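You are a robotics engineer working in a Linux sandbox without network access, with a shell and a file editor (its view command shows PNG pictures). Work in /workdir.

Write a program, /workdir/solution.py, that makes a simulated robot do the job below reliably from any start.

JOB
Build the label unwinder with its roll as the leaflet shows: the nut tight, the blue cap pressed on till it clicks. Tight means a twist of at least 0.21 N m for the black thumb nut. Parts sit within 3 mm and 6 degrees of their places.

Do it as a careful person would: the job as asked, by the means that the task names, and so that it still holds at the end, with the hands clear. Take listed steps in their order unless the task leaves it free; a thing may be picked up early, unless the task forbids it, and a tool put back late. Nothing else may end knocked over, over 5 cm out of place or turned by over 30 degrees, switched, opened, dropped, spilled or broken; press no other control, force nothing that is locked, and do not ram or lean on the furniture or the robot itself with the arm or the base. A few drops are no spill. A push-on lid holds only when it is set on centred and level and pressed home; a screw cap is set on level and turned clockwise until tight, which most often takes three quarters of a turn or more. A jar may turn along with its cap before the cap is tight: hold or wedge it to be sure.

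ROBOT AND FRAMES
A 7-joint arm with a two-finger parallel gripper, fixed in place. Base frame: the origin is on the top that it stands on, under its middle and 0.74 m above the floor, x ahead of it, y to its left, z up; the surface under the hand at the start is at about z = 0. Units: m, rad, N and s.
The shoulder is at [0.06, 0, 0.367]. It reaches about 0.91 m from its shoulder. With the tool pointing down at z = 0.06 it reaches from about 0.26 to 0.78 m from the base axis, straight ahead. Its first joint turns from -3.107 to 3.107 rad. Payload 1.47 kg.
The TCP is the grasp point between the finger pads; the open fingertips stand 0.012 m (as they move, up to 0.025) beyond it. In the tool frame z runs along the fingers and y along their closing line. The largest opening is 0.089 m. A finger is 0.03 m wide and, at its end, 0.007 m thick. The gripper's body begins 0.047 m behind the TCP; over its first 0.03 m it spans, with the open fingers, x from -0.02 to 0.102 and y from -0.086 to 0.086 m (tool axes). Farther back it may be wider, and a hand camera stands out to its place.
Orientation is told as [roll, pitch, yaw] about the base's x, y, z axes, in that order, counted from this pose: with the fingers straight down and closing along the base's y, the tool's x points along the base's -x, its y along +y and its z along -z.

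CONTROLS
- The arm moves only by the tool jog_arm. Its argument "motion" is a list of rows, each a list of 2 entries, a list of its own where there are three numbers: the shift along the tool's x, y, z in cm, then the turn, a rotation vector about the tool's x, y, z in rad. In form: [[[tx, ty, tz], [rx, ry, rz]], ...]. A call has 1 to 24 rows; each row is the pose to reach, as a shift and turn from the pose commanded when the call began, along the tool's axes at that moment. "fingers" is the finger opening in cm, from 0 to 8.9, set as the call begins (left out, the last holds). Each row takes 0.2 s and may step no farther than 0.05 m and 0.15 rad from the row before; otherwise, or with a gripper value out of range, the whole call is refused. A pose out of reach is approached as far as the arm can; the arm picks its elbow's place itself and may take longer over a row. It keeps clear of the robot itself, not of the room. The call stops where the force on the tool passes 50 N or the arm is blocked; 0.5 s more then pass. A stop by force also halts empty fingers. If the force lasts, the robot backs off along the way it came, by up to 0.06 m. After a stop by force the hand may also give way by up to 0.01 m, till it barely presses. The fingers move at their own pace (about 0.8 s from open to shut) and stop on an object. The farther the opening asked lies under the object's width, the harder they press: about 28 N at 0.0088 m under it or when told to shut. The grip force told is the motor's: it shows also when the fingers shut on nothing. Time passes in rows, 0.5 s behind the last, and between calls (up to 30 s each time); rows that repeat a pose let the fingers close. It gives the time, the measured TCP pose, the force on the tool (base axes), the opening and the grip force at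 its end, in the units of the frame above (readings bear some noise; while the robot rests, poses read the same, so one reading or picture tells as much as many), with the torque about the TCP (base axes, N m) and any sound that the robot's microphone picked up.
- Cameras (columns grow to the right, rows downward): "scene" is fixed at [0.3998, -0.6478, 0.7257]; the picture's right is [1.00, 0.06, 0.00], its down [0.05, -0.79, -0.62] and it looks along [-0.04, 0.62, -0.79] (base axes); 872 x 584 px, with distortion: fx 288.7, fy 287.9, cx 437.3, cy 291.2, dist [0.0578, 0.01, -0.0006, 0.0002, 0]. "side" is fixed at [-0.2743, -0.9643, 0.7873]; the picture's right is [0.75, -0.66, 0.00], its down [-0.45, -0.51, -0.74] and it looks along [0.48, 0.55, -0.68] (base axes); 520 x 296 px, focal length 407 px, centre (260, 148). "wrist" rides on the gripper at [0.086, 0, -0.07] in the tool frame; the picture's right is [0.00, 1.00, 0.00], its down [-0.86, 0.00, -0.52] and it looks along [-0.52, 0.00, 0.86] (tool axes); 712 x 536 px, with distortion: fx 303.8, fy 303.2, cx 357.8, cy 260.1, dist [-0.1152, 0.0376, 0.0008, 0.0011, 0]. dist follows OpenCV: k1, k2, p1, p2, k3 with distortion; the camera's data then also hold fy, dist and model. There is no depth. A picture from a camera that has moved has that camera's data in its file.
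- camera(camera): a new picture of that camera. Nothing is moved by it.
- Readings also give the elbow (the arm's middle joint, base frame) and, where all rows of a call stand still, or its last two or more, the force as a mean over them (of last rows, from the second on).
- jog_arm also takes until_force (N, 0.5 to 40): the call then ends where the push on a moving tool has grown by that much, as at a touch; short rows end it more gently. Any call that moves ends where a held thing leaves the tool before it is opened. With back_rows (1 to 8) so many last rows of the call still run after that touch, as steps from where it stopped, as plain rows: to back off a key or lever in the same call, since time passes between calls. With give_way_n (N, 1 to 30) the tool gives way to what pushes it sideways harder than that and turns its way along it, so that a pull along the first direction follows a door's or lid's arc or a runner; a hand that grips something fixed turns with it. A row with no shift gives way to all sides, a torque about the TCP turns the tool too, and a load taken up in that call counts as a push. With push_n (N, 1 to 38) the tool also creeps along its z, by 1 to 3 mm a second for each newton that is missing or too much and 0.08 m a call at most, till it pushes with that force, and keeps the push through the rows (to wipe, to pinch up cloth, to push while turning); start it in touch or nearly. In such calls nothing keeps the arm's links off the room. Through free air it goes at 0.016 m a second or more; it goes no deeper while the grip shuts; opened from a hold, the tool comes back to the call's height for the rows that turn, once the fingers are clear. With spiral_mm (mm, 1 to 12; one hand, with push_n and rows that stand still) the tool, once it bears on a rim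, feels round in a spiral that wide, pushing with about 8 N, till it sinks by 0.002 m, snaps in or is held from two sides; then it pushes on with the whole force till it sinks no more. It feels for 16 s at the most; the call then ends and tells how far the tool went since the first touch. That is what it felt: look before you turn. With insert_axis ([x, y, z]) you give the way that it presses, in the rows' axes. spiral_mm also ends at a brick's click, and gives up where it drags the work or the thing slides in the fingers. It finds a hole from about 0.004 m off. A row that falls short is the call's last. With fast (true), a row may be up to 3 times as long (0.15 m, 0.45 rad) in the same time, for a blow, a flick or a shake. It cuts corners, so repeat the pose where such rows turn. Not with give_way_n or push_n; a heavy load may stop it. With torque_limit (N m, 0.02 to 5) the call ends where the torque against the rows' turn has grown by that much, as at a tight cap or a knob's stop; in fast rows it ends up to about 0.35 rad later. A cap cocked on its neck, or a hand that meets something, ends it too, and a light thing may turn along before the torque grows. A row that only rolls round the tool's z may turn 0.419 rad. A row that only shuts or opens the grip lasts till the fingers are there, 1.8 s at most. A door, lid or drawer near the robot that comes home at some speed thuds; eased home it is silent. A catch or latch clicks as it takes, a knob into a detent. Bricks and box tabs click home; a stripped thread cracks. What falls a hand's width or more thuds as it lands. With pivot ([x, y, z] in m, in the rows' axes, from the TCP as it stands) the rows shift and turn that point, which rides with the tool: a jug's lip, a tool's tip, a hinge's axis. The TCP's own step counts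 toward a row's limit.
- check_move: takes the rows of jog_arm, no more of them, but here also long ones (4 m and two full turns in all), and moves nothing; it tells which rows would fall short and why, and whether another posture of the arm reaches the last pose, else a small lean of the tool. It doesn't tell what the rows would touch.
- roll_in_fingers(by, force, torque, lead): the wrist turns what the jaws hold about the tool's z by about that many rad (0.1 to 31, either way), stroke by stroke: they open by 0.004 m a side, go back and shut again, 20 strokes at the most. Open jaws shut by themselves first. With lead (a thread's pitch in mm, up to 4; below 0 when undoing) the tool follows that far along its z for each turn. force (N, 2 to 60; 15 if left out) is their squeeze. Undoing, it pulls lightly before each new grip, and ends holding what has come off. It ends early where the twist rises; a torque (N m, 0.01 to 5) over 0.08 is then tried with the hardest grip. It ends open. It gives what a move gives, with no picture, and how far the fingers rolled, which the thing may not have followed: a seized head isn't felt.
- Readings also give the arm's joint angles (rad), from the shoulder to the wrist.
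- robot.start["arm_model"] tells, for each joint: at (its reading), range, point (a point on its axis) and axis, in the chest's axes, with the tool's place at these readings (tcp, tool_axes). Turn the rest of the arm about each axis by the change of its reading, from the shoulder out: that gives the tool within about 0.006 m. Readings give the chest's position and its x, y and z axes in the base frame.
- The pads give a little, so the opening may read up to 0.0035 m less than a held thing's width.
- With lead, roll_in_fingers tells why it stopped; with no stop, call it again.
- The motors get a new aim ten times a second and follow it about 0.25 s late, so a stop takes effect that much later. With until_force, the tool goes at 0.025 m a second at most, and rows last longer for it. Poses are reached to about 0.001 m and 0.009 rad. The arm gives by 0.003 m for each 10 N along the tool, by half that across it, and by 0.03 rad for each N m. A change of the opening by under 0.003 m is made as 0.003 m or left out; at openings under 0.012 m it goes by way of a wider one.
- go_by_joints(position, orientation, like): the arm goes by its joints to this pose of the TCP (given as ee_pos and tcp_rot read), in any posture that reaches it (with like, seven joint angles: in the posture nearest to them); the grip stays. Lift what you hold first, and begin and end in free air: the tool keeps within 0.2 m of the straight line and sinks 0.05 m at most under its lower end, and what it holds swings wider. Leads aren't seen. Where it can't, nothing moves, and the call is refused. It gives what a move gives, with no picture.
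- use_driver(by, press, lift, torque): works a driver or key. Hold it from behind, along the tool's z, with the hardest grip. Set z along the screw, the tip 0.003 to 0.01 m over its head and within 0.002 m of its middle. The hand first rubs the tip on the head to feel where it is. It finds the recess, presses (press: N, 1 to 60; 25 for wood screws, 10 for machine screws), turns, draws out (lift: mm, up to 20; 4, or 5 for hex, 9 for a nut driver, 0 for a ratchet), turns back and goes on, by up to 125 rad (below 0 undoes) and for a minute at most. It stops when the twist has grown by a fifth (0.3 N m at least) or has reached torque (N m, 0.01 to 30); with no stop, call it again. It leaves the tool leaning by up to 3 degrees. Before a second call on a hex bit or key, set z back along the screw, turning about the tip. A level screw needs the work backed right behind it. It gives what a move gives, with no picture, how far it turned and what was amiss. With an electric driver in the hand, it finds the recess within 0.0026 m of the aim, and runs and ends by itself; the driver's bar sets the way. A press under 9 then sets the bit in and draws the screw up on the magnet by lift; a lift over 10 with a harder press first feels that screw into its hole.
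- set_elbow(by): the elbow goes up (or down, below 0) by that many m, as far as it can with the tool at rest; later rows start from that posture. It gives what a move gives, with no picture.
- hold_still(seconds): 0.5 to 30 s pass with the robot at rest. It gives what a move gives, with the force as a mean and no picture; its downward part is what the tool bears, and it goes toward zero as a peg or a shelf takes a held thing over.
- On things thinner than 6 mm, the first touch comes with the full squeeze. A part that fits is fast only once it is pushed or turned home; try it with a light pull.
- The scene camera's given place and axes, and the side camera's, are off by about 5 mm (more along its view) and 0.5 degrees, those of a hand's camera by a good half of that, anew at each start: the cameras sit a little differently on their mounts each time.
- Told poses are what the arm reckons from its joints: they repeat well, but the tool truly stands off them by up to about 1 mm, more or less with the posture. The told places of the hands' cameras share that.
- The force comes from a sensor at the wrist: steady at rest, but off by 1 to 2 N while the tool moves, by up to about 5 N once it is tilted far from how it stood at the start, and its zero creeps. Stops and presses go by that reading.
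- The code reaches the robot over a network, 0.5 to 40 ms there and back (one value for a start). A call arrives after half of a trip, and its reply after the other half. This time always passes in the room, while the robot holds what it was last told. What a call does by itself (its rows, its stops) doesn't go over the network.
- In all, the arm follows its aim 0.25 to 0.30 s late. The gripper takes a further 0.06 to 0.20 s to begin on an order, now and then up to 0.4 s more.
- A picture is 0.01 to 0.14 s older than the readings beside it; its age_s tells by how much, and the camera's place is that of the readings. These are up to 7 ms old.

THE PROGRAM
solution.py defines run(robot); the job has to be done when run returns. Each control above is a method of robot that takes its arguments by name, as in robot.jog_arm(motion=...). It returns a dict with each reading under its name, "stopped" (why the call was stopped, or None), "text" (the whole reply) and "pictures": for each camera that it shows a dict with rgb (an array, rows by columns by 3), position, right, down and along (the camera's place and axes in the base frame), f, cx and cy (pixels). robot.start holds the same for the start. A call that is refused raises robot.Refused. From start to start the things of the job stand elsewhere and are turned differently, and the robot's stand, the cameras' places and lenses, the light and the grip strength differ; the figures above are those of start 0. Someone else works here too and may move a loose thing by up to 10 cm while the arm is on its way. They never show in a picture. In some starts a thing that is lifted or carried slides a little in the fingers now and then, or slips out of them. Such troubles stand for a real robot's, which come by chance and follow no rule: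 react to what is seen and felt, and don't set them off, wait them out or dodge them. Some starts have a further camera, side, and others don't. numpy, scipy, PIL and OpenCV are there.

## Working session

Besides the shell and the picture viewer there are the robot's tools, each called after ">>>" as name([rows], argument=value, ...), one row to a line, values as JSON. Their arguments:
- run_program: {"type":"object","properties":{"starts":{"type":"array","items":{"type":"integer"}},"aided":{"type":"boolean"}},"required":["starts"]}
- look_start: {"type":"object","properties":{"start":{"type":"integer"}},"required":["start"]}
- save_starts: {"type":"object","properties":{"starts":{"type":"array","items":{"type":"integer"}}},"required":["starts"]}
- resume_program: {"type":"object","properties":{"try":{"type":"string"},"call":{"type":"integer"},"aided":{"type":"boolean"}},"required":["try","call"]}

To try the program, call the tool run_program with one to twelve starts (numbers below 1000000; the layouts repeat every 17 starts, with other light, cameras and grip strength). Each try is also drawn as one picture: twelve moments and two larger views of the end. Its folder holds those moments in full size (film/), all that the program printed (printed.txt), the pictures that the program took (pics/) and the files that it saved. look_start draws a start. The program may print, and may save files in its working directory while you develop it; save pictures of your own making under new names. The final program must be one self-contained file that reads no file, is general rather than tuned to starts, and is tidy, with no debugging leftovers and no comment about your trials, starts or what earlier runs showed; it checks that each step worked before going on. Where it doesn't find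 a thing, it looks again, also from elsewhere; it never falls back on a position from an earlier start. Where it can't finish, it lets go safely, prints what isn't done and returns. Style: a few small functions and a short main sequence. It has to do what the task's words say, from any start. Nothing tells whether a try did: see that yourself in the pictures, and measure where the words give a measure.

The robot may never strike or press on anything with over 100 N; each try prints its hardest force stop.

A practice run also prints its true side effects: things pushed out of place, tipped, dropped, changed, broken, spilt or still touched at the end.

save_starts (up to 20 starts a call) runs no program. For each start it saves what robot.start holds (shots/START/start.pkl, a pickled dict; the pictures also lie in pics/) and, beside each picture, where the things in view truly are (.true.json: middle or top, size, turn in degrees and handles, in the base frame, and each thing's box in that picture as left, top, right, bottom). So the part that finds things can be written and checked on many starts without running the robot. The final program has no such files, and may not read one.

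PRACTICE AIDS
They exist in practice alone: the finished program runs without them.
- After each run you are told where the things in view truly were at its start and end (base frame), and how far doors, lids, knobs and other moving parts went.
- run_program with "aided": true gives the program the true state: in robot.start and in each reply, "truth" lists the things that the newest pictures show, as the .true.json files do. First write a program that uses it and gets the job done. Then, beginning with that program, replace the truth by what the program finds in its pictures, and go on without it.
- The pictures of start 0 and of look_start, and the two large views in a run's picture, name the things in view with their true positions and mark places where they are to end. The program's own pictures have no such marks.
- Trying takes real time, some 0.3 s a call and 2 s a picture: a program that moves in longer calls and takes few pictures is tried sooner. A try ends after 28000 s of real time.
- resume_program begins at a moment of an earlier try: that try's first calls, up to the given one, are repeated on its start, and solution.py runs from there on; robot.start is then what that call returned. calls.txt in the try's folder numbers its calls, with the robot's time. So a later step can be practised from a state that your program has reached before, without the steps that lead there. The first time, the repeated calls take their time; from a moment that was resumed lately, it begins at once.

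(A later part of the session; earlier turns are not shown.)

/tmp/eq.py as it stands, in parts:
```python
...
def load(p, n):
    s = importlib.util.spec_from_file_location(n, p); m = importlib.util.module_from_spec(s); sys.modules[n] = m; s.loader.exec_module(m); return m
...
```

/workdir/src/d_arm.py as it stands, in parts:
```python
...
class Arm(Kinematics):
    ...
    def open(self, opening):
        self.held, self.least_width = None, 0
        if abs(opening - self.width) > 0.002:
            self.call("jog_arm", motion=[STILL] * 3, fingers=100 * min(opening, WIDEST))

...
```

View /workdir/runs/032_start1004/film.png

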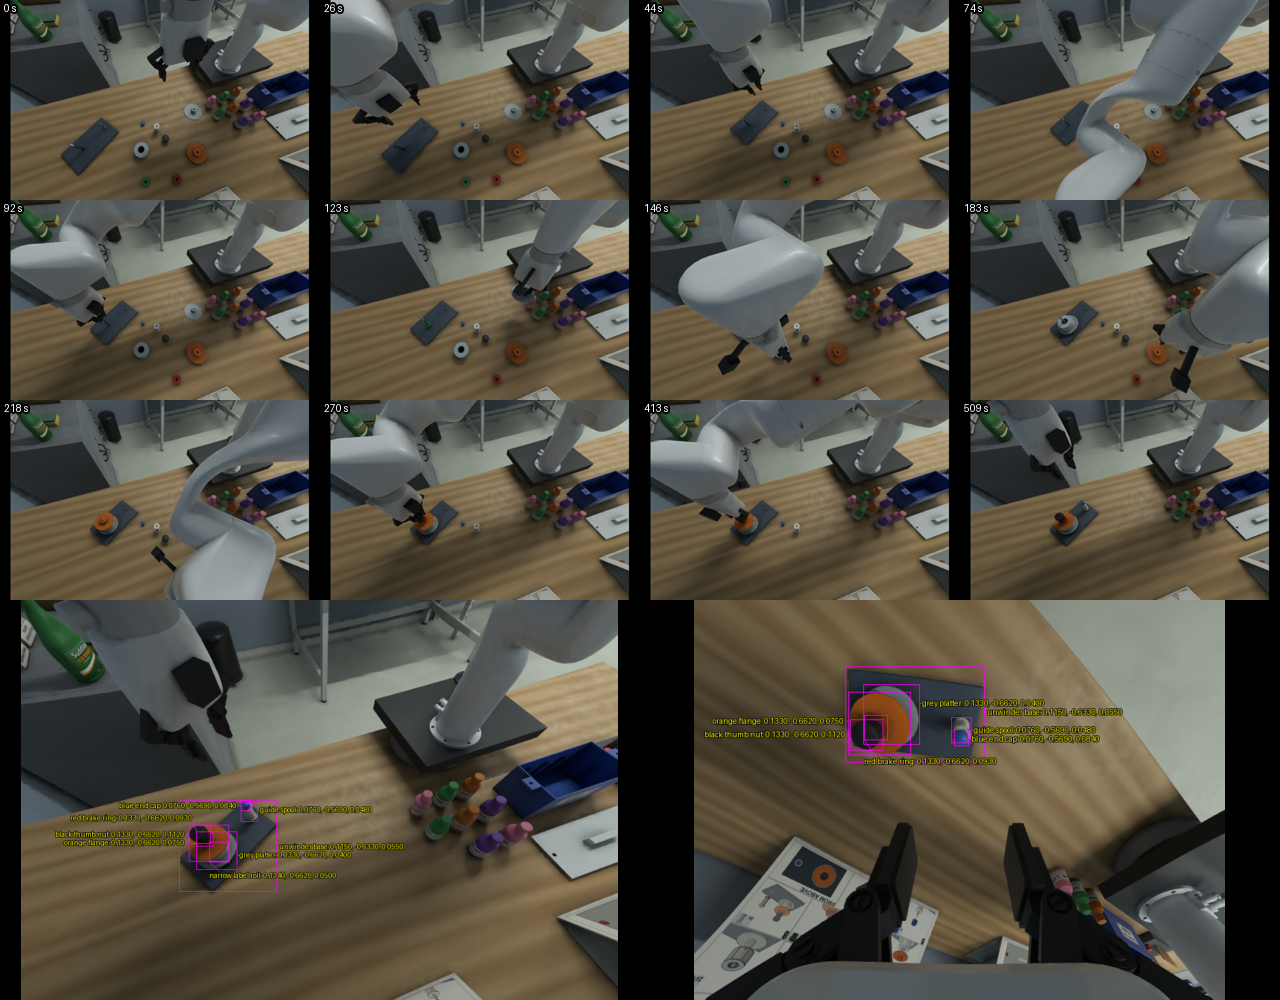

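View /workdir/runs/032_start1007/film.png

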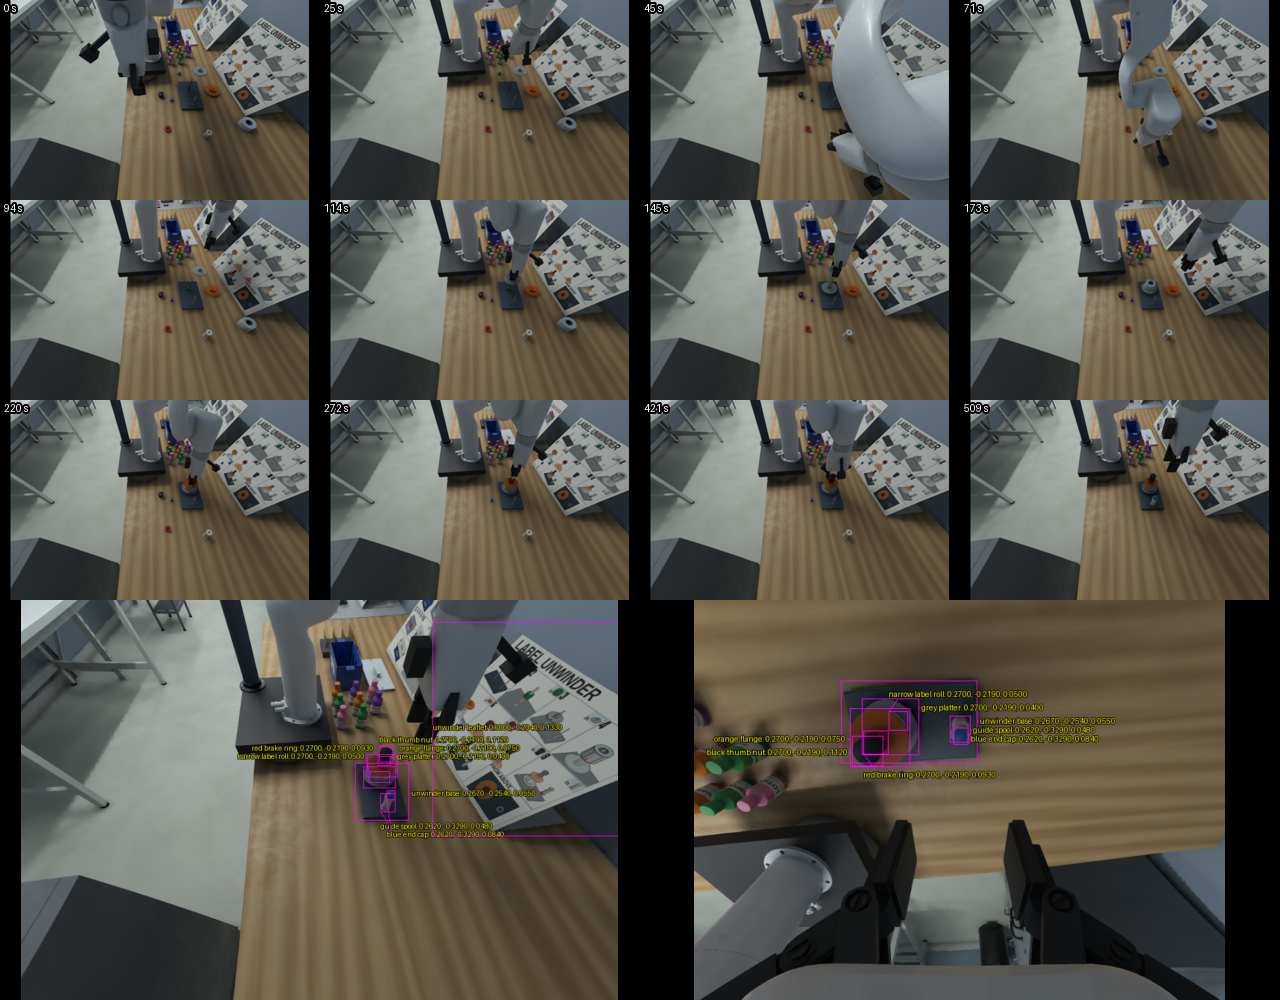

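>>> run_program(starts=[1015,1016,1017,1018,1019,5032,20418,73125,150007,333331,612345,987654], aided=false)

```text
start 1015: the program ran to its end; ended at 536 s after 214 calls; force stops 0; side effects: none; picture: runs/033_start1015/film.png
truly, at the start (base frame, m): unwinder base middle [0.26, 0.3, 0.055], turned -90.0 degrees; green bush middle [0.137, 0.277, 0.006], turned -61.0 degrees; grey platter middle [0.253, 0.508, 0.014], turned 169.0 degrees; narrow label roll middle [0.123, 0.35, 0.02], turned -148.0 degrees; orange flange middle [0.417, 0.216, 0.013], turned -113.0 degrees; red brake ring middle [0.427, 0.096, 0.005], turned 172.0 degrees; guide spool middle [0.325, 0.144, 0.026], turned 41.0 degrees; black thumb nut middle [0.228, 0.148, 0.015], turned -148.0 degrees; blue end cap middle [0.424, 0.376, 0.009], turned -149.0 degrees; unwinder leaflet middle [0.595, 0.345, 0.133], turned -89.0 degrees
truly, at the end (base frame, m): unwinder base middle [0.26, 0.3, 0.055], turned -90.0 degrees; green bush middle [0.26, 0.336, 0.02], turned -145.0 degrees; grey platter middle [0.26, 0.336, 0.04], turned 65.0 degrees; narrow label roll middle [0.259, 0.335, 0.05], turned 141.0 degrees; orange flange middle [0.259, 0.335, 0.075], turned -170.0 degrees; red brake ring middle [0.26, 0.336, 0.093], turned -159.0 degrees; guide spool middle [0.26, 0.225, 0.048], turned 10.0 degrees; black thumb nut middle [0.26, 0.335, 0.112], turned 173.0 degrees; blue end cap middle [0.26, 0.225, 0.084], turned 128.0 degrees; unwinder leaflet middle [0.595, 0.345, 0.133], turned -89.0 degrees
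Trouble with the grey platter: it is not where it was seen.
The nut bears a twist of 0.33 N m.
The cap has clicked.
The unwinder is built.

start 1016: the program ran to its end; ended at 515 s after 220 calls; force stops 0; side effects: none; picture: runs/033_start1016/film.png
truly, at the start (base frame, m): unwinder base middle [0.489, 0.102, 0.055], turned -134.0 degrees; green bush middle [0.351, 0.116, 0.006], turned 19.0 degrees; grey platter middle [0.706, 0.158, 0.014], turned 75.0 degrees; narrow label roll middle [0.237, 0.18, 0.02], turned -77.0 degrees; orange flange middle [0.592, -0.004, 0.013], turned 176.0 degrees; red brake ring middle [0.256, 0.021, 0.005], turned 153.0 degrees; guide spool middle [0.443, 0.207, 0.026], turned 124.0 degrees; black thumb nut middle [0.407, -0.113, 0.015], turned -165.0 degrees; blue end cap middle [0.356, 0.011, 0.009], turned 138.0 degrees
truly, at the end (base frame, m): unwinder base middle [0.489, 0.102, 0.055], turned -133.0 degrees; green bush middle [0.513, 0.127, 0.02], turned -3.0 degrees; grey platter middle [0.513, 0.128, 0.04], turned 23.0 degrees; narrow label roll middle [0.513, 0.128, 0.05], turned -158.0 degrees; orange flange middle [0.513, 0.127, 0.075], turned 107.0 degrees; red brake ring middle [0.513, 0.128, 0.093], turned 78.0 degrees; guide spool middle [0.438, 0.047, 0.048], turned -17.0 degrees; black thumb nut middle [0.513, 0.127, 0.112], turned 162.0 degrees; blue end cap middle [0.438, 0.047, 0.084], turned 111.0 degrees; unwinder leaflet middle [0.696, -0.152, 0.133], turned -137.0 degrees
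The nut bears a twist of 0.31 N m.
The cap has clicked.
The unwinder is built.

start 1017: the program ran to its end; ended at 443 s after 191 calls; force stops 0; side effects: none; picture: runs/033_start1017/film.png
truly, at the start (base frame, m): unwinder base middle [0.4, 0.24, 0.055], turned 180.0 degrees; green bush middle [0.513, 0.046, 0.006], turned -39.0 degrees; grey platter middle [0.599, 0.179, 0.014], turned 130.0 degrees; narrow label roll middle [0.209, 0.277, 0.02], turned 160.0 degrees; orange flange middle [0.442, 0.404, 0.013], turned -49.0 degrees; red brake ring middle [0.428, 0.128, 0.005], turned 69.0 degrees; guide spool middle [0.352, 0.365, 0.026], turned -68.0 degrees; black thumb nut middle [0.389, 0.071, 0.015], turned -51.0 degrees; blue end cap middle [0.327, 0.081, 0.009], turned 52.0 degrees; pink bottle middle [0.74, 0.3, 0.044], turned -130.0 degrees
truly, at the end (base frame, m): unwinder base middle [0.4, 0.24, 0.055], turned 180.0 degrees; green bush middle [0.435, 0.24, 0.02], turned -53.0 degrees; grey platter middle [0.435, 0.24, 0.04], turned -164.0 degrees; narrow label roll middle [0.436, 0.24, 0.05], turned -178.0 degrees; orange flange middle [0.435, 0.24, 0.075], turned -12.0 degrees; red brake ring middle [0.435, 0.24, 0.093], turned 116.0 degrees; guide spool middle [0.325, 0.24, 0.048], turned -25.0 degrees; black thumb nut middle [0.435, 0.24, 0.112], turned -55.0 degrees; blue end cap middle [0.325, 0.24, 0.084], turned 95.0 degrees; unwinder leaflet middle [0.408, -0.099, 0.133], turned 175.0 degrees
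The nut bears a twist of 0.30 N m.
The cap has clicked.
The unwinder is built.

start 1018: the program ran to its end; ended at 743 s after 375 calls; force stops 0; side effects: none; picture: runs/033_start1018/film.png
truly, at the start (base frame, m): unwinder base middle [0.153, 0.422, 0.055], turned 73.0 degrees; green bush middle [0.184, 0.588, 0.006], turned 180.0 degrees; grey platter middle [0.374, 0.599, 0.014], turned 62.0 degrees; narrow label roll middle [0.276, 0.15, 0.02], turned -75.0 degrees; orange flange middle [0.297, 0.454, 0.013], turned -88.0 degrees; red brake ring middle [0.433, 0.242, 0.005], turned -160.0 degrees; guide spool middle [0.369, 0.378, 0.026], turned -95.0 degrees; black thumb nut middle [0.198, 0.101, 0.015], turned 73.0 degrees; blue end cap middle [0.408, 0.309, 0.009], turned -109.0 degrees; unwinder leaflet middle [0.59, 0.362, 0.133], turned -85.0 degrees
truly, at the end (base frame, m): unwinder base middle [0.153, 0.422, 0.055], turned 73.0 degrees; green bush middle [0.143, 0.388, 0.02], turned -94.0 degrees; grey platter middle [0.143, 0.389, 0.04], turned 163.0 degrees; narrow label roll middle [0.144, 0.389, 0.05], turned 54.0 degrees; orange flange middle [0.143, 0.388, 0.075], turned 14.0 degrees; red brake ring middle [0.143, 0.389, 0.093], turned 40.0 degrees; guide spool middle [0.175, 0.494, 0.048], turned 17.0 degrees; black thumb nut middle [0.143, 0.388, 0.112], turned -172.0 degrees; blue end cap middle [0.175, 0.494, 0.084], turned -41.0 degrees; pink bottle middle [0.2, 0.74, 0.044], turned -40.0 degrees; green bottle middle [0.27, 0.74, 0.044], turned 35.0 degrees; green bottle middle [0.2, 0.81, 0.044], turned -65.0 degrees; orange bottle middle [0.27, 0.81, 0.044], turned 10.0 degrees; purple bottle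 middle [0.34, 0.81, 0.044], turned 85.0 degrees
Trouble with the red brake ring: the fingers hold nothing.
The nut bears a twist of 0.35 N m.
Trouble with the blue end cap: it has swung in the fingers.
The cap has clicked.
The unwinder is built.

start 1019: the program ran to its end; ended at 1089 s after 781 calls; force stops 0; side effects: none; picture: runs/033_start1019/film.png
truly, at the start (base frame, m): unwinder base middle [0.187, -0.487, 0.055], turned -38.0 degrees; green bush middle [0.178, -0.262, 0.006], turned -120.0 degrees; grey platter middle [0.419, -0.252, 0.014], turned -73.0 degrees; narrow label roll middle [0.185, -0.697, 0.02], turned -116.0 degrees; orange flange middle [0.372, -0.38, 0.013], turned 15.0 degrees; red brake ring middle [0.424, -0.489, 0.005], turned 9.0 degrees; guide spool middle [0.218, -0.774, 0.026], turned 154.0 degrees; black thumb nut middle [0.353, -0.5, 0.015], turned -28.0 degrees; blue end cap middle [0.352, -0.648, 0.009], turned -151.0 degrees; purple bottle middle [0.34, -0.09, 0.044], turned 85.0 degrees; green bottle middle [0.27, -0.16, 0.044], turned 35.0 degrees; pink bottle middle [0.34, -0.02, 0.044], turned 60.0 degrees; orange bottle middle [0.27, -0.09, 0.044], turned 10.0 degrees; purple bottle middle [0.27, -0.02, 0.044], turned -15.0 degrees; pink bottle middle [0.2, -0.16, 0.044], turned -40.0 degrees; green bottle middle [0.2, -0.09, 0.044], turned -65.0 degrees
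truly, at the end (base frame, m): unwinder base middle [0.187, -0.487, 0.055], turned -38.0 degrees; green bush middle [0.159, -0.466, 0.02], turned -179.0 degrees; grey platter middle [0.16, -0.466, 0.04], turned -164.0 degrees; narrow label roll middle [0.16, -0.466, 0.05], turned -166.0 degrees; orange flange middle [0.159, -0.466, 0.075], turned -64.0 degrees; red brake ring middle [0.16, -0.466, 0.094], turned -31.0 degrees; guide spool middle [0.218, -0.774, 0.026], turned 154.0 degrees; black thumb nut middle [0.235, -0.493, 0.029], turned -84.0 degrees; blue end cap middle [0.352, -0.648, 0.009], turned -151.0 degrees; purple bottle middle [0.34, -0.09, 0.044], turned 85.0 degrees; green bottle middle [0.27, -0.16, 0.044], turned 35.0 degrees; orange bottle middle [0.27, -0.09, 0.044], turned 10.0 degrees; pink bottle middle [0.34, -0.02, 0.044], turned 60.0 degrees; purple bottle middle [0.27, -0.02, 0.044], turned -15.0 degrees; pink bottle middle [0.2, -0.16, 0.044], turned -40.0 degrees; green bottle middle [0.2, -0.09, 0.044], turned -65.0 degrees
Trouble with the black thumb nut: the fingers hold nothing.
Trouble with the black thumb nut: it is not where it was seen.
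Trouble with the black thumb nut: it is not where it was seen.
Trouble with the black thumb nut: it is not where it was seen.
Trouble with the black thumb nut: it is not where it was seen.
Trouble with the black thumb nut: it is not where it was seen.
Stopped: the black thumb nut could not be put on. Not done: black thumb nut, guide spool, blue end cap

start 5032: the program ran to its end; ended at 581 s after 265 calls; force stops 0; side effects: none; picture: runs/033_start5032/film.png
truly, at the start (base frame, m): unwinder base middle [0.26, -0.45, 0.055], turned -90.0 degrees; green bush middle [0.429, -0.527, 0.006], turned -171.0 degrees; grey platter middle [0.256, -0.212, 0.014], turned 70.0 degrees; narrow label roll middle [0.354, -0.608, 0.02], turned -87.0 degrees; orange flange middle [0.094, -0.392, 0.013], turned -77.0 degrees; red brake ring middle [0.448, -0.693, 0.005], turned 156.0 degrees; guide spool middle [0.158, -0.675, 0.026], turned -83.0 degrees; black thumb nut middle [0.402, -0.366, 0.015], turned 85.0 degrees; blue end cap middle [0.404, -0.421, 0.009], turned 110.0 degrees
truly, at the end (base frame, m): unwinder base middle [0.26, -0.45, 0.055], turned -90.0 degrees; green bush middle [0.26, -0.415, 0.02], turned -30.0 degrees; grey platter middle [0.26, -0.415, 0.04], turned 105.0 degrees; narrow label roll middle [0.26, -0.416, 0.05], turned -36.0 degrees; orange flange middle [0.26, -0.415, 0.075], turned -4.0 degrees; red brake ring middle [0.26, -0.414, 0.093], turned -71.0 degrees; guide spool middle [0.26, -0.524, 0.048], turned -1.0 degrees; black thumb nut middle [0.26, -0.415, 0.112], turned -132.0 degrees; blue end cap middle [0.26, -0.525, 0.084], turned -163.0 degrees; unwinder leaflet middle [0.582, -0.374, 0.133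], turned -88.0 degrees
Trouble with the black thumb nut: it is not where it was seen.
The nut bears a twist of 0.38 N m.
Trouble with the blue end cap: it has swung in the fingers.
The cap has clicked.
The unwinder is built.

start 20418: the program ran to its end; ended at 507 s after 231 calls; force stops 0; side effects: none; picture: runs/033_start20418/film.png
truly, at the start (base frame, m): unwinder base middle [0.181, -0.744, 0.055], turned 123.0 degrees; green bush middle [0.403, -0.564, 0.006], turned -28.0 degrees; grey platter middle [0.204, -0.25, 0.014], turned 92.0 degrees; narrow label roll middle [0.294, -0.548, 0.02], turned -88.0 degrees; orange flange middle [0.382, -0.333, 0.013], turned -8.0 degrees; red brake ring middle [0.437, -0.45, 0.005], turned -74.0 degrees; guide spool middle [0.229, -0.456, 0.026], turned 12.0 degrees; black thumb nut middle [0.286, -0.436, 0.015], turned -51.0 degrees; blue end cap middle [0.179, -0.512, 0.009], turned 105.0 degrees; pink bottle middle [0.2, -0.16, 0.044], turned -40.0 degrees; green bottle middle [0.27, -0.16, 0.044], turned 35.0 degrees; green bottle middle [0.2, -0.09, 0.044], turned -65.0 degrees; orange bottle middle [0.27, -0.09, 0.044], turned 10.0 degrees; purple bottle middle [0.34, -0.09, 0.044], turned 85.0 degrees; orange bottle middle [0.2, -0.02, 0.044], turned -90.0 degrees; purple bottle middle [0.27, -0.02, 0.044], turned -15.0 degrees
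truly, at the end (base frame, m): unwinder base middle [0.115, -0.633, 0.055], turned 121.0 degrees; green bush middle [0.133, -0.663, 0.02], turned -94.0 degrees; grey platter middle [0.133, -0.663, 0.04], turned 33.0 degrees; narrow label roll middle [0.134, -0.663, 0.05], turned -153.0 degrees; orange flange middle [0.133, -0.663, 0.075], turned -98.0 degrees; red brake ring middle [0.134, -0.663, 0.093], turned -121.0 degrees; guide spool middle [0.077, -0.569, 0.048], turned -58.0 degrees; black thumb nut middle [0.133, -0.663, 0.112], turned 165.0 degrees; blue end cap middle [0.076, -0.569, 0.084], turned 42.0 degrees
The nut bears a twist of 0.40 N m.
The cap has clicked.
The unwinder is built.

start 73125: the program ran to its end; ended at 494 s after 206 calls; force stops 0; side effects: none; picture: runs/033_start73125/film.png
truly, at the start (base frame, m): unwinder base middle [0.177, -0.276, 0.055], turned 32.0 degrees; green bush middle [0.14, -0.45, 0.006], turned 126.0 degrees; grey platter middle [0.388, -0.105, 0.014], turned 57.0 degrees; narrow label roll middle [0.383, -0.626, 0.02], turned 18.0 degrees; orange flange middle [0.368, -0.315, 0.013], turned 16.0 degrees; red brake ring middle [0.32, -0.435, 0.005], turned -99.0 degrees; guide spool middle [0.356, -0.542, 0.026], turned -143.0 degrees; black thumb nut middle [0.384, -0.415, 0.015], turned 41.0 degrees; blue end cap middle [0.215, -0.497, 0.009], turned -93.0 degrees
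truly, at the end (base frame, m): unwinder base middle [0.177, -0.276, 0.055], turned 32.0 degrees; green bush middle [0.148, -0.295, 0.02], turned 147.0 degrees; grey platter middle [0.148, -0.295, 0.04], turned 34.0 degrees; narrow label roll middle [0.148, -0.295, 0.05], turned 24.0 degrees; orange flange middle [0.148, -0.295, 0.075], turned 4.0 degrees; red brake ring middle [0.148, -0.294, 0.093], turned -131.0 degrees; guide spool middle [0.241, -0.236, 0.048], turned -133.0 degrees; black thumb nut middle [0.147, -0.295, 0.112], turned 19.0 degrees; blue end cap middle [0.24, -0.236, 0.084], turned -75.0 degrees; green bottle middle [0.27, -0.01, 0.044], turned 35.0 degrees; pink bottle middle [0.2, -0.01, 0.044], turned -40.0 degrees; orange bottle middle [0.27, 0.06, 0.044], turned 10.0 degrees; green bottle middle [0.2, 0.06, 0.044], turned -65.0 degrees; purple bottle middle [0.34, 0.06, 0.044], turned 85.0 degrees; unwinder leaflet middle [0.596, -0.286, 0.133], turned -94.0 degrees
The nut bears a twist of 0.33 N m.
The cap has clicked.
The unwinder is built.

start 150007: the program ran to its end; ended at 527 s after 233 calls; force stops 0; side effects: none; picture: runs/033_start150007/film.png
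truly, at the start (base frame, m): unwinder base middle [0.187, -0.487, 0.055], turned -38.0 degrees; green bush middle [0.178, -0.262, 0.006], turned -120.0 degrees; grey platter middle [0.419, -0.252, 0.014], turned -73.0 degrees; narrow label roll middle [0.185, -0.697, 0.02], turned -116.0 degrees; orange flange middle [0.372, -0.38, 0.013], turned 15.0 degrees; red brake ring middle [0.424, -0.489, 0.005], turned 9.0 degrees; guide spool middle [0.218, -0.774, 0.026], turned 154.0 degrees; black thumb nut middle [0.353, -0.5, 0.015], turned -28.0 degrees; blue end cap middle [0.352, -0.648, 0.009], turned -151.0 degrees; green bottle middle [0.27, -0.16, 0.044], turned 35.0 degrees; pink bottle middle [0.2, -0.16, 0.044], turned -40.0 degrees; purple bottle middle [0.34, -0.09, 0.044], turned 85.0 degrees; orange bottle middle [0.27, -0.09, 0.044], turned 10.0 degrees; green bottle middle [0.2, -0.09, 0.044], turned -65.0 degrees; pink bottle middle [0.34, -0.02, 0.044], turned 60.0 degrees; purple bottle middle [0.27, -0.02, 0.044], turned -15.0 degrees
truly, at the end (base frame, m): unwinder base middle [0.187, -0.487, 0.055], turned -38.0 degrees; green bush middle [0.159, -0.466, 0.02], turned 180.0 degrees; grey platter middle [0.159, -0.465, 0.04], turned -134.0 degrees; narrow label roll middle [0.159, -0.465, 0.05], turned -166.0 degrees; orange flange middle [0.159, -0.466, 0.075], turned -64.0 degrees; red brake ring middle [0.159, -0.466, 0.093], turned -32.0 degrees; guide spool middle [0.245, -0.534, 0.048], turned 9.0 degrees; black thumb nut middle [0.159, -0.465, 0.112], turned -140.0 degrees; blue end cap middle [0.245, -0.534, 0.084], turned 159.0 degrees; unwinder leaflet middle [0.604, -0.464, 0.133], turned -89.0 degrees
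The nut bears a twist of 0.34 N m.
The cap has clicked.
The unwinder is built.

start 333331: the program ran to its end; ended at 452 s after 187 calls; force stops 0; side effects: none; picture: runs/033_start333331/film.png
truly, at the start (base frame, m): unwinder base middle [0.26, 0.3, 0.055], turned -90.0 degrees; green bush middle [0.137, 0.277, 0.006], turned -61.0 degrees; grey platter middle [0.253, 0.508, 0.014], turned 169.0 degrees; narrow label roll middle [0.123, 0.35, 0.02], turned -148.0 degrees; orange flange middle [0.417, 0.216, 0.013], turned -113.0 degrees; red brake ring middle [0.427, 0.096, 0.005], turned 172.0 degrees; guide spool middle [0.325, 0.144, 0.026], turned 41.0 degrees; black thumb nut middle [0.228, 0.148, 0.015], turned -148.0 degrees; blue end cap middle [0.424, 0.376, 0.009], turned -149.0 degrees; pink bottle middle [0.2, 0.64, 0.044], turned -40.0 degrees; green bottle middle [0.27, 0.64, 0.044], turned 35.0 degrees; green bottle middle [0.2, 0.71, 0.044], turned -65.0 degrees; orange bottle middle [0.27, 0.71, 0.044], turned 10.0 degrees; orange bottle middle [0.2, 0.78, 0.044], turned -90.0 degrees; purple bottle middle [0.34, 0.71, 0.044], turned 85.0 degrees; purple bottle middle [0.27, 0.78, 0.044], turned -15.0 degrees
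truly, at the end (base frame, m): unwinder base middle [0.26, 0.3, 0.055], turned -90.0 degrees; green bush middle [0.26, 0.335, 0.02], turned -147.0 degrees; grey platter middle [0.26, 0.335, 0.04], turned 133.0 degrees; narrow label roll middle [0.26, 0.334, 0.05], turned 140.0 degrees; orange flange middle [0.259, 0.335, 0.075], turned -170.0 degrees; red brake ring middle [0.26, 0.335, 0.093], turned -159.0 degrees; guide spool middle [0.26, 0.225, 0.048], turned 10.0 degrees; black thumb nut middle [0.26, 0.335, 0.112], turned 174.0 degrees; blue end cap middle [0.26, 0.225, 0.084], turned 127.0 degrees; unwinder leaflet middle [0.595, 0.345, 0.133], turned -89.0 degrees
The nut bears a twist of 0.32 N m.
The cap has clicked.
The unwinder is built.

start 612345: the program ran to its end; ended at 508 s after 217 calls; force stops 0; side effects: none; picture: runs/033_start612345/film.png
truly, at the start (base frame, m): unwinder base middle [0.281, -0.386, 0.055], turned 92.0 degrees; green bush middle [0.255, -0.186, 0.006], turned -84.0 degrees; grey platter middle [0.404, -0.186, 0.014], turned -115.0 degrees; narrow label roll middle [0.41, -0.533, 0.02], turned -167.0 degrees; orange flange middle [0.415, -0.406, 0.013], turned -175.0 degrees; red brake ring middle [0.219, -0.236, 0.005], turned 22.0 degrees; guide spool middle [0.279, -0.58, 0.026], turned -117.0 degrees; black thumb nut middle [0.394, -0.314, 0.015], turned -179.0 degrees; blue end cap middle [0.212, -0.744, 0.009], turned 88.0 degrees; unwinder leaflet middle [0.593, -0.392, 0.133], turned -89.0 degrees; green bottle middle [0.27, -0.06, 0.044], turned 35.0 degrees; pink bottle middle [0.2, -0.06, 0.044], turned -40.0 degrees; purple bottle middle [0.34, 0.01, 0.044], turned 85.0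 degrees; orange bottle middle [0.27, 0.01, 0.044], turned 10.0 degrees
truly, at the end (base frame, m): unwinder base middle [0.281, -0.386, 0.055], turned 92.0 degrees; green bush middle [0.282, -0.422, 0.02], turned -59.0 degrees; grey platter middle [0.282, -0.422, 0.04], turned -65.0 degrees; narrow label roll middle [0.282, -0.422, 0.05], turned -121.0 degrees; orange flange middle [0.282, -0.422, 0.075], turned -119.0 degrees; red brake ring middle [0.282, -0.422, 0.093], turned 101.0 degrees; guide spool middle [0.279, -0.311, 0.048], turned -50.0 degrees; black thumb nut middle [0.282, -0.421, 0.112], turned -148.0 degrees; blue end cap middle [0.278, -0.311, 0.084], turned 111.0 degrees; green bottle middle [0.27, -0.06, 0.044], turned 35.0 degrees; pink bottle middle [0.2, -0.06, 0.044], turned -40.0 degrees; unwinder leaflet middle [0.593, -0.392, 0.133], turned -89.0 degrees; orange bottle middle [0.27, 0.01, 0.044], turned 10.0 degrees; purple bottle middle [0.34, 0.01, 0.044], turned 85.0 degrees; green bottle middle [0.2, 0.01, 0.044], turned -65.0 degrees
The nut bears a twist of 0.30 N m.
The cap has clicked.
The unwinder is built.

start 987654: the program ran to its end; ended at 508 s after 224 calls; force stops 0; side effects: none; picture: runs/033_start987654/film.png
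truly, at the start (base frame, m): unwinder base middle [0.281, -0.386, 0.055], turned 92.0 degrees; green bush middle [0.255, -0.186, 0.006], turned -84.0 degrees; grey platter middle [0.404, -0.186, 0.014], turned -115.0 degrees; narrow label roll middle [0.41, -0.533, 0.02], turned -167.0 degrees; orange flange middle [0.415, -0.406, 0.013], turned -175.0 degrees; red brake ring middle [0.219, -0.236, 0.005], turned 22.0 degrees; guide spool middle [0.279, -0.58, 0.026], turned -117.0 degrees; black thumb nut middle [0.394, -0.314, 0.015], turned -179.0 degrees; blue end cap middle [0.212, -0.744, 0.009], turned 88.0 degrees
truly, at the end (base frame, m): unwinder base middle [0.281, -0.386, 0.055], turned 92.0 degrees; green bush middle [0.282, -0.421, 0.02], turned -63.0 degrees; grey platter middle [0.282, -0.421, 0.04], turned -71.0 degrees; narrow label roll middle [0.282, -0.421, 0.05], turned -117.0 degrees; orange flange middle [0.281, -0.421, 0.075], turned -52.0 degrees; red brake ring middle [0.282, -0.421, 0.093], turned 100.0 degrees; guide spool middle [0.279, -0.311, 0.048], turned -51.0 degrees; black thumb nut middle [0.282, -0.421, 0.112], turned -150.0 degrees; blue end cap middle [0.278, -0.311, 0.084], turned 147.0 degrees; green bottle middle [0.27, -0.06, 0.044], turned 35.0 degrees; pink bottle middle [0.2, -0.06, 0.044], turned -40.0 degrees; unwinder leaflet middle [0.593, -0.392, 0.133], turned -89.0 degrees; orange bottle middle [0.27, 0.01, 0.044], turned 10.0 degrees; purple bottle middle [0.34, 0.01, 0.044], turned 85.0 degrees; green bottle middle [0.2, 0.01, 0.044], turned -65.0 degrees
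The nut bears a twist of 0.33 N m.
Trouble with the blue end cap: the fingers hold nothing.
The cap has clicked.
The unwinder is built.
```

```bash
cd /workdir; ls runs/033_start1019; ls runs/033_start1019/pics | wc -l; grep -n "" runs/033_start1019/calls.txt | sed -n 135,215p | cut -c1-170; cat dev/debug.py
```

```text
calls.txt
film
film.png
pics
printed.txt
solution.py
648
135:135 216.2 s go_by_joints
136:136 216.3 s camera
137:137 217.9 s jog_arm
138:138 220.7 s jog_arm
139:139 220.7 s camera
140:140 223.2 s jog_arm
141:141 225.0 s jog_arm
142:142 226.2 s jog_arm
143:143 228.2 s jog_arm
144:144 230.0 s go_by_joints
145:145 232.1 s jog_arm
146:146 233.9 s jog_arm
147:147 236.2 s go_by_joints
148:148 236.2 s camera
149:149 239.2 s go_by_joints
150:150 239.2 s camera
151:151 242.1 s go_by_joints
152:152 242.1 s camera
153:153 249.4 s jog_arm
154:154 249.4 s camera
155:155 252.4 s go_by_joints
156:156 252.4 s camera
157:157 255.3 s go_by_joints
158:158 255.4 s camera
159:159 263.2 s go_by_joints
160:160 263.2 s camera
161:161 264.6 s go_by_joints
162:162 264.6 s camera
163:163 266.4 s go_by_joints
164:164 266.5 s camera
165:165 268.4 s go_by_joints
166:166 270.0 s go_by_joints
167:167 270.1 s camera
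168:168 271.4 s go_by_joints
169:169 271.4 s camera
170:170 272.7 s go_by_joints
171:171 272.7 s camera
172:172 274.6 s go_by_joints
173:173 274.6 s camera
174:174 275.8 s go_by_joints
175:175 275.8 s camera
176:176 277.0 s go_by_joints
177:177 277.0 s camera
178:178 280.9 s go_by_joints
179:179 280.9 s camera
180:180 282.2 s go_by_joints
181:181 282.2 s camera
182:182 284.2 s go_by_joints
183:183 284.2 s camera
184:184 288.0 s go_by_joints
185:185 288.1 s camera
186:186 291.1 s go_by_joints
187:187 291.2 s camera
188:188 294.1 s go_by_joints
189:189 294.1 s camera
190:190 297.7 s go_by_joints
191:191 297.8 s camera
192:192 298.7 s go_by_joints
193:193 299.4 s jog_arm
194:194 299.5 s camera
195:195 303.2 s go_by_joints
196:196 307.0 s go_by_joints
197:197 307.0 s camera
198:198 308.8 s go_by_joints
199:199 308.8 s camera
200:200 311.8 s go_by_joints
201:201 311.8 s camera
202:202 314.8 s go_by_joints
203:203 314.8 s camera
204:204 318.2 s go_by_joints
205:205 318.2 s camera
206:206 319.5 s go_by_joints
207:207 319.5 s camera
208:208 320.7 s go_by_joints
209:209 320.7 s camera
210:210 322.9 s go_by_joints
211:211 322.9 s camera
212:212 324.0 s go_by_joints
213:213 324.0 s camera
214:214 325.2 s go_by_joints
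215:215 325.2 s camera


# ======== development only
import pickle as _pk, time as _tm
np.set_printoptions(precision=4, suppress=True, linewidth=220)
class _Logged:
    def __init__(s, robot):
        s._r = robot; s.start = robot.start; s.Refused = robot.Refused; s.n = 0; s.pic = 0; s.last = robot.start
    def __getattr__(s, name):
        f = getattr(s._r, name)
        def g(**k):
            s.n += 1
            a = {x: (len(v) if x == 'motion' else v) for x, v in k.items() if x not in ('like', 'orientation', 'position')}
            try: r = f(**k)
            except s.Refused as e:
                print(f'  #{s.n} {name} {a} {k.get("position")} {k.get("orientation")} REFUSED {e}'); raise
            if name == 'camera':
                s.pic += 1
                st = {x: v for x, v in s.last.items() if x not in ('pictures', 'truth')}
                _pk.dump({'state': st, 'cam': {x: v for x, v in r['pictures'][k['camera']].items() if x != 'rgb'}, 'name': k['camera'], 'truth': r.get('truth')}, open(f'st{s.pic:03d}.pkl', 'wb'))
                print(f'  #{s.n} pic {s.pic} {k["camera"]}')
                if r.get('truth'): _TRUTH.update({t['name']: t for t in r['truth']})
            elif name == 'check_move': print(f'  #{s.n} check {r["text"][:150]}')
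            else:
                s.last = r
                std = ('clock','ee_pos','tcp_rot','wrist_force','torque','width','grip_force','joint angles','elbow','joints allow','chest','stopped in','mean force','stops so far')
                extra = [x[:260] for x in r['text'].split('\n') if not x.startswith(std)]
                print(f'  #{s.n} {name[:5]} {a} t={r["clock"]} p={r["ee_pos"]} r={r["tcp_rot"]} F={r["wrist_force"]} Tz={r["torque"][2]} w={r["width"]} g={r["grip_force"]} q={np.round(r["joint angles"],1)[[2,6]]}', (r['stopped'] or '')[:90], extra or '')
            return r
        return g
_TRUTH = {}
def _wrap(name, show):
    f = globals()[name]
    def g(*a, **k):
        t = _tm.process_time(); r = f(*a, **k); print(f' {name}', show(a, r), f'({_tm.process_time()-t:.1f}s)'); return r
    globals()[name] = g
def _pose(P): return f'{(P[:3,3]*1000).round(1)} tilt {np.degrees(np.arccos(np.clip(P[2,2],-1,1))):.1f} yaw {np.degrees(np.arctan2(P[1,0],P[0,0])):.1f}'
def _nm(o): return getattr(o.args[0], 'name', 'base') if hasattr(o, 'args') else 'plate'
_wrap('fit_outline', lambda a, r: f'{_nm(a[1])} {_pose(r[0])} d={((r[0]-a[2])[:3,3]*1000).round(1)} q={r[1]:.2f}')
_wrap('spot_standing', lambda a, r: f'{a[1].name} {r[0]:.2f} {r[1].round(3)}')
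_wrap('spot_lying', lambda a, r: f'{a[1].name} {r[0]:.2f} {r[1].round(3)}')
_wrap('spot_plate', lambda a, r: f'{r[0]:.2f} {_pose(r[1])}')
_wrap('measure_anyhow', lambda a, r: f'{a[2].name} {_pose(r[0])} Q={r[1]:.2f} truth {[(t["centre"], t["tilt"], t["yaw"]) for n, t in _TRUTH.items() if a[2].name.split()[-1] in n]} mid {apply(r[0], a[2].height/2*UP).round(4)}')
_wrap('find_on_post', lambda a, r: f'{a[2].name} {None if r is None else round(1000*(r[2,3]-a[2].seat),1)}')
_wrap('colour_share', lambda a, r: f'{r:.2f}') if 0 else None
_ls = look_closely
def look_closely(arm, bench, part, middle):
    r = _ls(arm, bench, part, middle); n = arm.robot.pic
    _pk.dump({'plate': bench.plate, 'loose': {p.name: v for p, v in bench.loose.items()}, 'mounted': {p.name: v for p, v in bench.mounted.items()}, 'part': part.name, 'middle': middle, 'pics': [n-2, n-1, n], 'mount': arm.mount, 'truth': dict(_TRUTH)}, open(f'look{n:03d}.pkl', 'wb'))
    return r
_run = run
def run(robot):
    import sys, io, traceback
    real = sys.stdout; log = open('log.txt', 'w', buffering=1)
    class T:
        def write(s, x):
            log.write(x); s.b = getattr(s, 'b', '') + x
            while '\n' in s.b:
                l, s.b = s.b.split('\n', 1)
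                if not l.startswith(' '): real.write(l[:200] + '\n')
        def flush(s): pass
    sys.stdout = T()
    try: _run(_Logged(robot))
    except Exception: print(traceback.format_exc()); raise
    finally: sys.stdout = real
_survey = survey
def survey(arm, bench, *a):
    try: return _survey(arm, bench, *a)
    finally: np.save('mount.npy', arm.mount); np.save('seat.npy', arm.seat); print(' mount', arm.mount[:3]*1000, np.degrees(arm.mount[3:]))
```

View /workdir/runs/033_start1019/film.png

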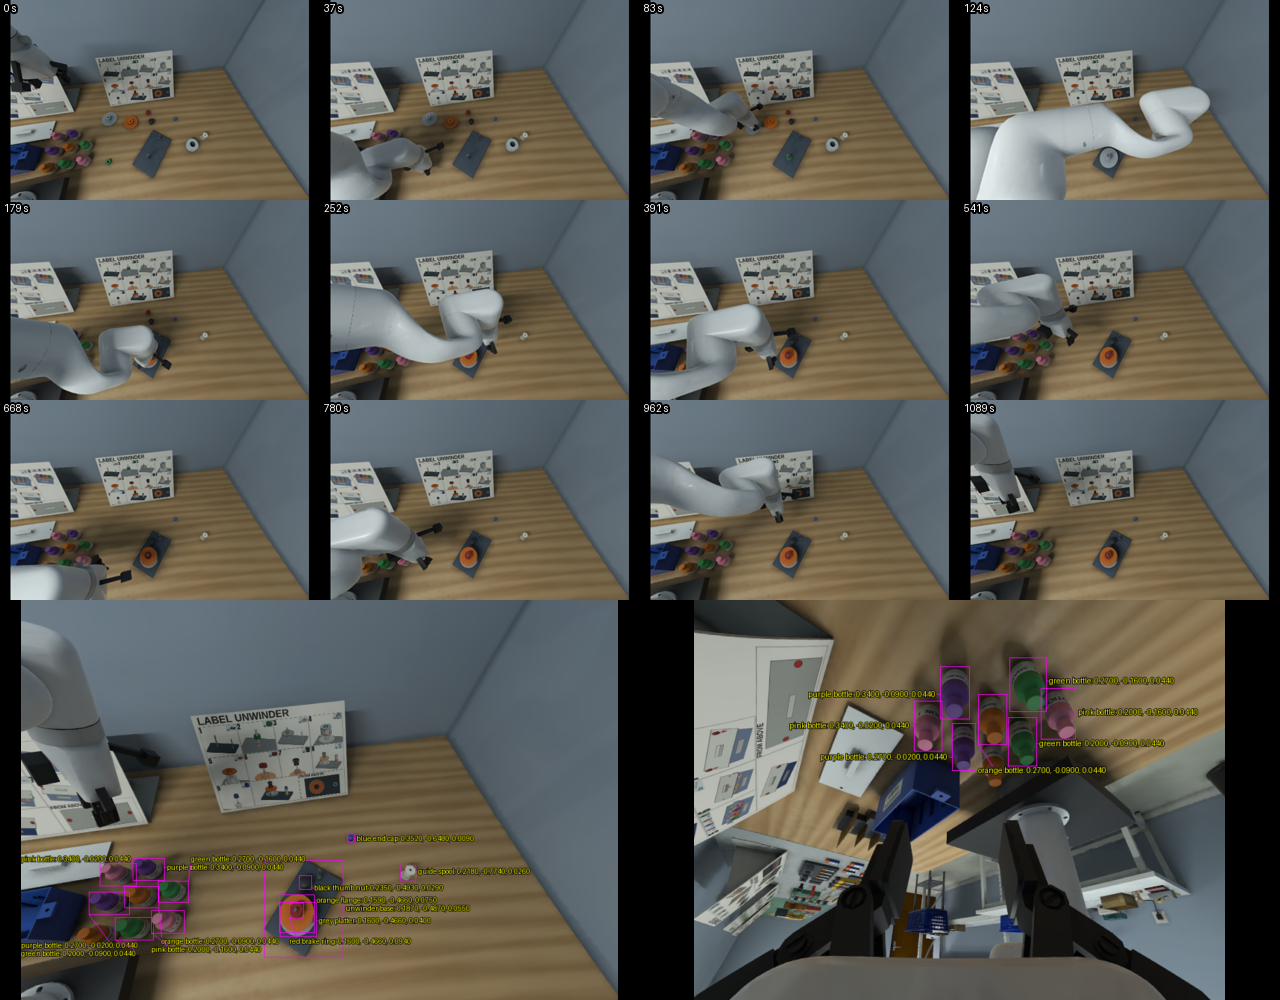

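```bash
cd /workdir; ls runs/033_start1019/pics | sed -n 1,12p; grep camera runs/033_start1019/calls.txt | awk '{print NR": "$0}' | sed -n 36,52p; cat runs/033_start1019/pics/$(ls runs/033_start1019/pics | grep json | sed -n 45p); cat dev/anyhow2.py
```

```text
000_scene.json
000_scene.png
000_side.json
000_side.png
000_wrist.json
000_wrist.png
003_wrist.json
003_wrist.png
006_wrist.json
006_wrist.png
008_wrist.json
008_wrist.png
36: 156 252.4 s camera
37: 158 255.4 s camera
38: 160 263.2 s camera
39: 162 264.6 s camera
40: 164 266.5 s camera
41: 167 270.1 s camera
42: 169 271.4 s camera
43: 171 272.7 s camera
44: 173 274.6 s camera
45: 175 275.8 s camera
46: 177 277.0 s camera
47: 179 280.9 s camera
48: 181 282.2 s camera
49: 183 284.2 s camera
50: 185 288.1 s camera
51: 187 291.2 s camera
52: 189 294.1 s camera
{"position": [0.256, -0.4797, 0.2696], "right": [-0.9963, 0.086, 0.0021], "down": [0.0746, 0.8525, 0.5174], "along": [0.0428, 0.5156, -0.8558], "f": 303.8, "cx": 357.8, "cy": 260.1, "fy": 303.2, "dist": [-0.1152, 0.0376, 0.0008, 0.0011, 0], "model": "radial", "age_s": 0.118}src=open('dev/anyhow.py').read().split("if __name__")[0]; exec(src)
def colour_share(views, part, pose, scale=0.8, shifts=np.zeros(3)):
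    points = apply(pose, scale * shape_points(part.shape) + (1 - scale) / 2 * part.height * UP) + shifts[..., None, :]
    shown = np.array([view.shows(points) for view in views])
    found = shown & [view.sample(part.colour, view.project(points)) for view in views]
    return found.sum((0, -1)) / np.maximum(shown.sum((0, -1)), 8)
def centred(views, part, guess):
    shifts = part.radius * box_points([[-0.6, -0.6, 0], [0.6, 0.6, 0]], 0.16)[::2]
    cover = colour_share(views, part, guess, 0.85, shifts) - W * colour_share(views, part, guess, 1.3, shifts)
    return shifted(guess, shifts[cover.argmax()]), cover.max()
W=float(os.environ.get('W',0.5))
def measure_anyhow(views, bench, part, near):
    _, place = spot_anyhow(views, bench, part, near, 0.04 + part.radius)
    guesses = [resting(tilted(place, heading, tilt) @ make_pose(-part.height / 2 * UP), part, place[2])
               for tilt in np.pi / 6 * np.arange(4 if part.reversible else 7)
               for heading in np.linspace(0, 2 * np.pi, 1 + int(15 * np.sin(tilt)), endpoint=False)]
    level = best_fit(views, part, [guess for guess in guesses if abs(guess[2, 2] - round(guess[2, 2])) < 0.01], LEVEL, 6)
    guesses = [guess for guess, _ in sorted((centred(views, part, guess) for guess in guesses), key=lambda found: -found[1])]
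    aslant = best_fit(views, part, guesses[:16], ANYHOW, 8)
    pose, fit = aslant if aslant[1] > level[1] + 0.1 else level
    if part.reversible and pose[2, 2] < 0:
        pose = end_for_end(pose, part)
    if pose[2, 2] > 0.99:
        pose = make_pose(pose[:3, 3])
    points = apply(pose, shape_points(part.shape))
    gap = np.minimum(points[:, 2], bench.distance(points)).min()
    return shifted(pose, -gap * UP), fit if abs(gap) < 0.006 else 0
exec("if __name__"+open('dev/anyhow.py').read().split("if __name__")[1])
```

```bash
cd /workdir; cat dev/anyhow.py; python3 - <<'EOF'
import cv2, numpy as np, json
d='runs/033_start1019/pics/'
tiles=[]
for n in (148,150,152,154,156,158,160,162,164):
    im=cv2.imread(f'{d}{n:03d}_wrist.png'); c=json.load(open(f'{d}{n:03d}_wrist.json'))
    R=np.array([c['right'],c['down'],c['along']]); p=R@(np.array([0.235,-0.493,0.029])-c['position'])
    u,v=int(c['f']*p[0]/p[2]+c['cx']),int(c['f']*p[1]/p[2]+c['cy'])
    big=cv2.copyMakeBorder(im,300,300,300,300,cv2.BORDER_CONSTANT)
    u,v=np.clip(u,-150,800),np.clip(v,-150,650)
    t=cv2.resize(big[v+300-100:v+300+100,u+300-100:u+300+100],(400,400),interpolation=cv2.INTER_CUBIC)
    cv2.putText(t,str(n),(5,20),0,0.7,(0,255,255),2); tiles.append(t)
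cv2.imwrite('/tmp/n1019.png',np.vstack([np.hstack(tiles[i:i+3]) for i in (0,3,6)]))
EOF
```

```text
exec(open('dev/base.py').read())
np.set_printoptions(precision=3,suppress=True)
def cases(pat,names=None):
    for d in sorted(glob.glob('runs/'+pat)):
        for f in sorted(glob.glob(d+'/look*.pkl')):
            L=pickle.load(open(f,'rb')); N={p.name:p for p in PARTS}; part=N[L['part']]
            if names and part.name.split()[-1] not in names: continue
            run=os.path.basename(d); tr=[t for k in L['pics'] for t in (pickle.load(open(f'{d}/st{k:03d}.pkl','rb'))['truth'] or []) if part.name.split()[-1] in t['name']]
            if len(tr)<2 or np.linalg.norm(np.array(tr[0]['centre'])-tr[-1]['centre'])>0.002: continue
            t=tr[-1]; c=np.array(t['centre'])
            if np.linalg.norm((c-L['middle'])[:2])>0.08: continue
            b=Bench(); b.plate=L['plate']; b.loose={N[n]:v for n,v in L['loose'].items()}; b.mounted={N[n]:v for n,v in L['mounted'].items()}
            vs=[rview(run,i) for i in L['pics']]
            for view in vs:
                plate = view.hull_mask(b.hulls()[:1], grow=1)
                if plate.any(): view.masks[part.colour] &= ~plate | (np.abs(np.log((view.image + 4) / (np.median(view.image[plate], 0) + 4))).max(2) > 0.3)
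                view.masks["ground"] |= view.hull_mask(b.hulls(), grow=3) & ~view.masks[part.colour]
            yield run,L['pics'][0],vs,b,part,t
if __name__=='__main__':
    for run,k,vs,b,part,t in cases(sys.argv[1],sys.argv[2:]):
        t0=time.time(); P,Q=measure_anyhow(vs,b,part,np.array(t['centre']))
        print(run,k,part.name.split()[-1],'true tilt',t['tilt'],'Q',round(Q,2),'got',None if P is None else (round(np.degrees(np.arccos(np.clip(P[2,2],-1,1)))),'head',round(np.degrees(np.arctan2(P[1,2],P[0,2]))),((apply(P,part.height/2*UP)-t['centre'])*1000).round(1)),round(time.time()-t0,1))[ WARN:0@0.009] global loadsave.cpp:275 findDecoder imread_('runs/033_start1019/pics/148_wrist.png'): can't open/read file: check file path/integrity
Traceback (most recent call last):
  File "<stdin>", line 5, in <module>
FileNotFoundError: [Errno 2] No such file or directory: 'runs/033_start1019/pics/148_wrist.json'
```

View /tmp/n1019.png

```text
The path /tmp/n1019.png does not exist. Please provide a valid path.
```

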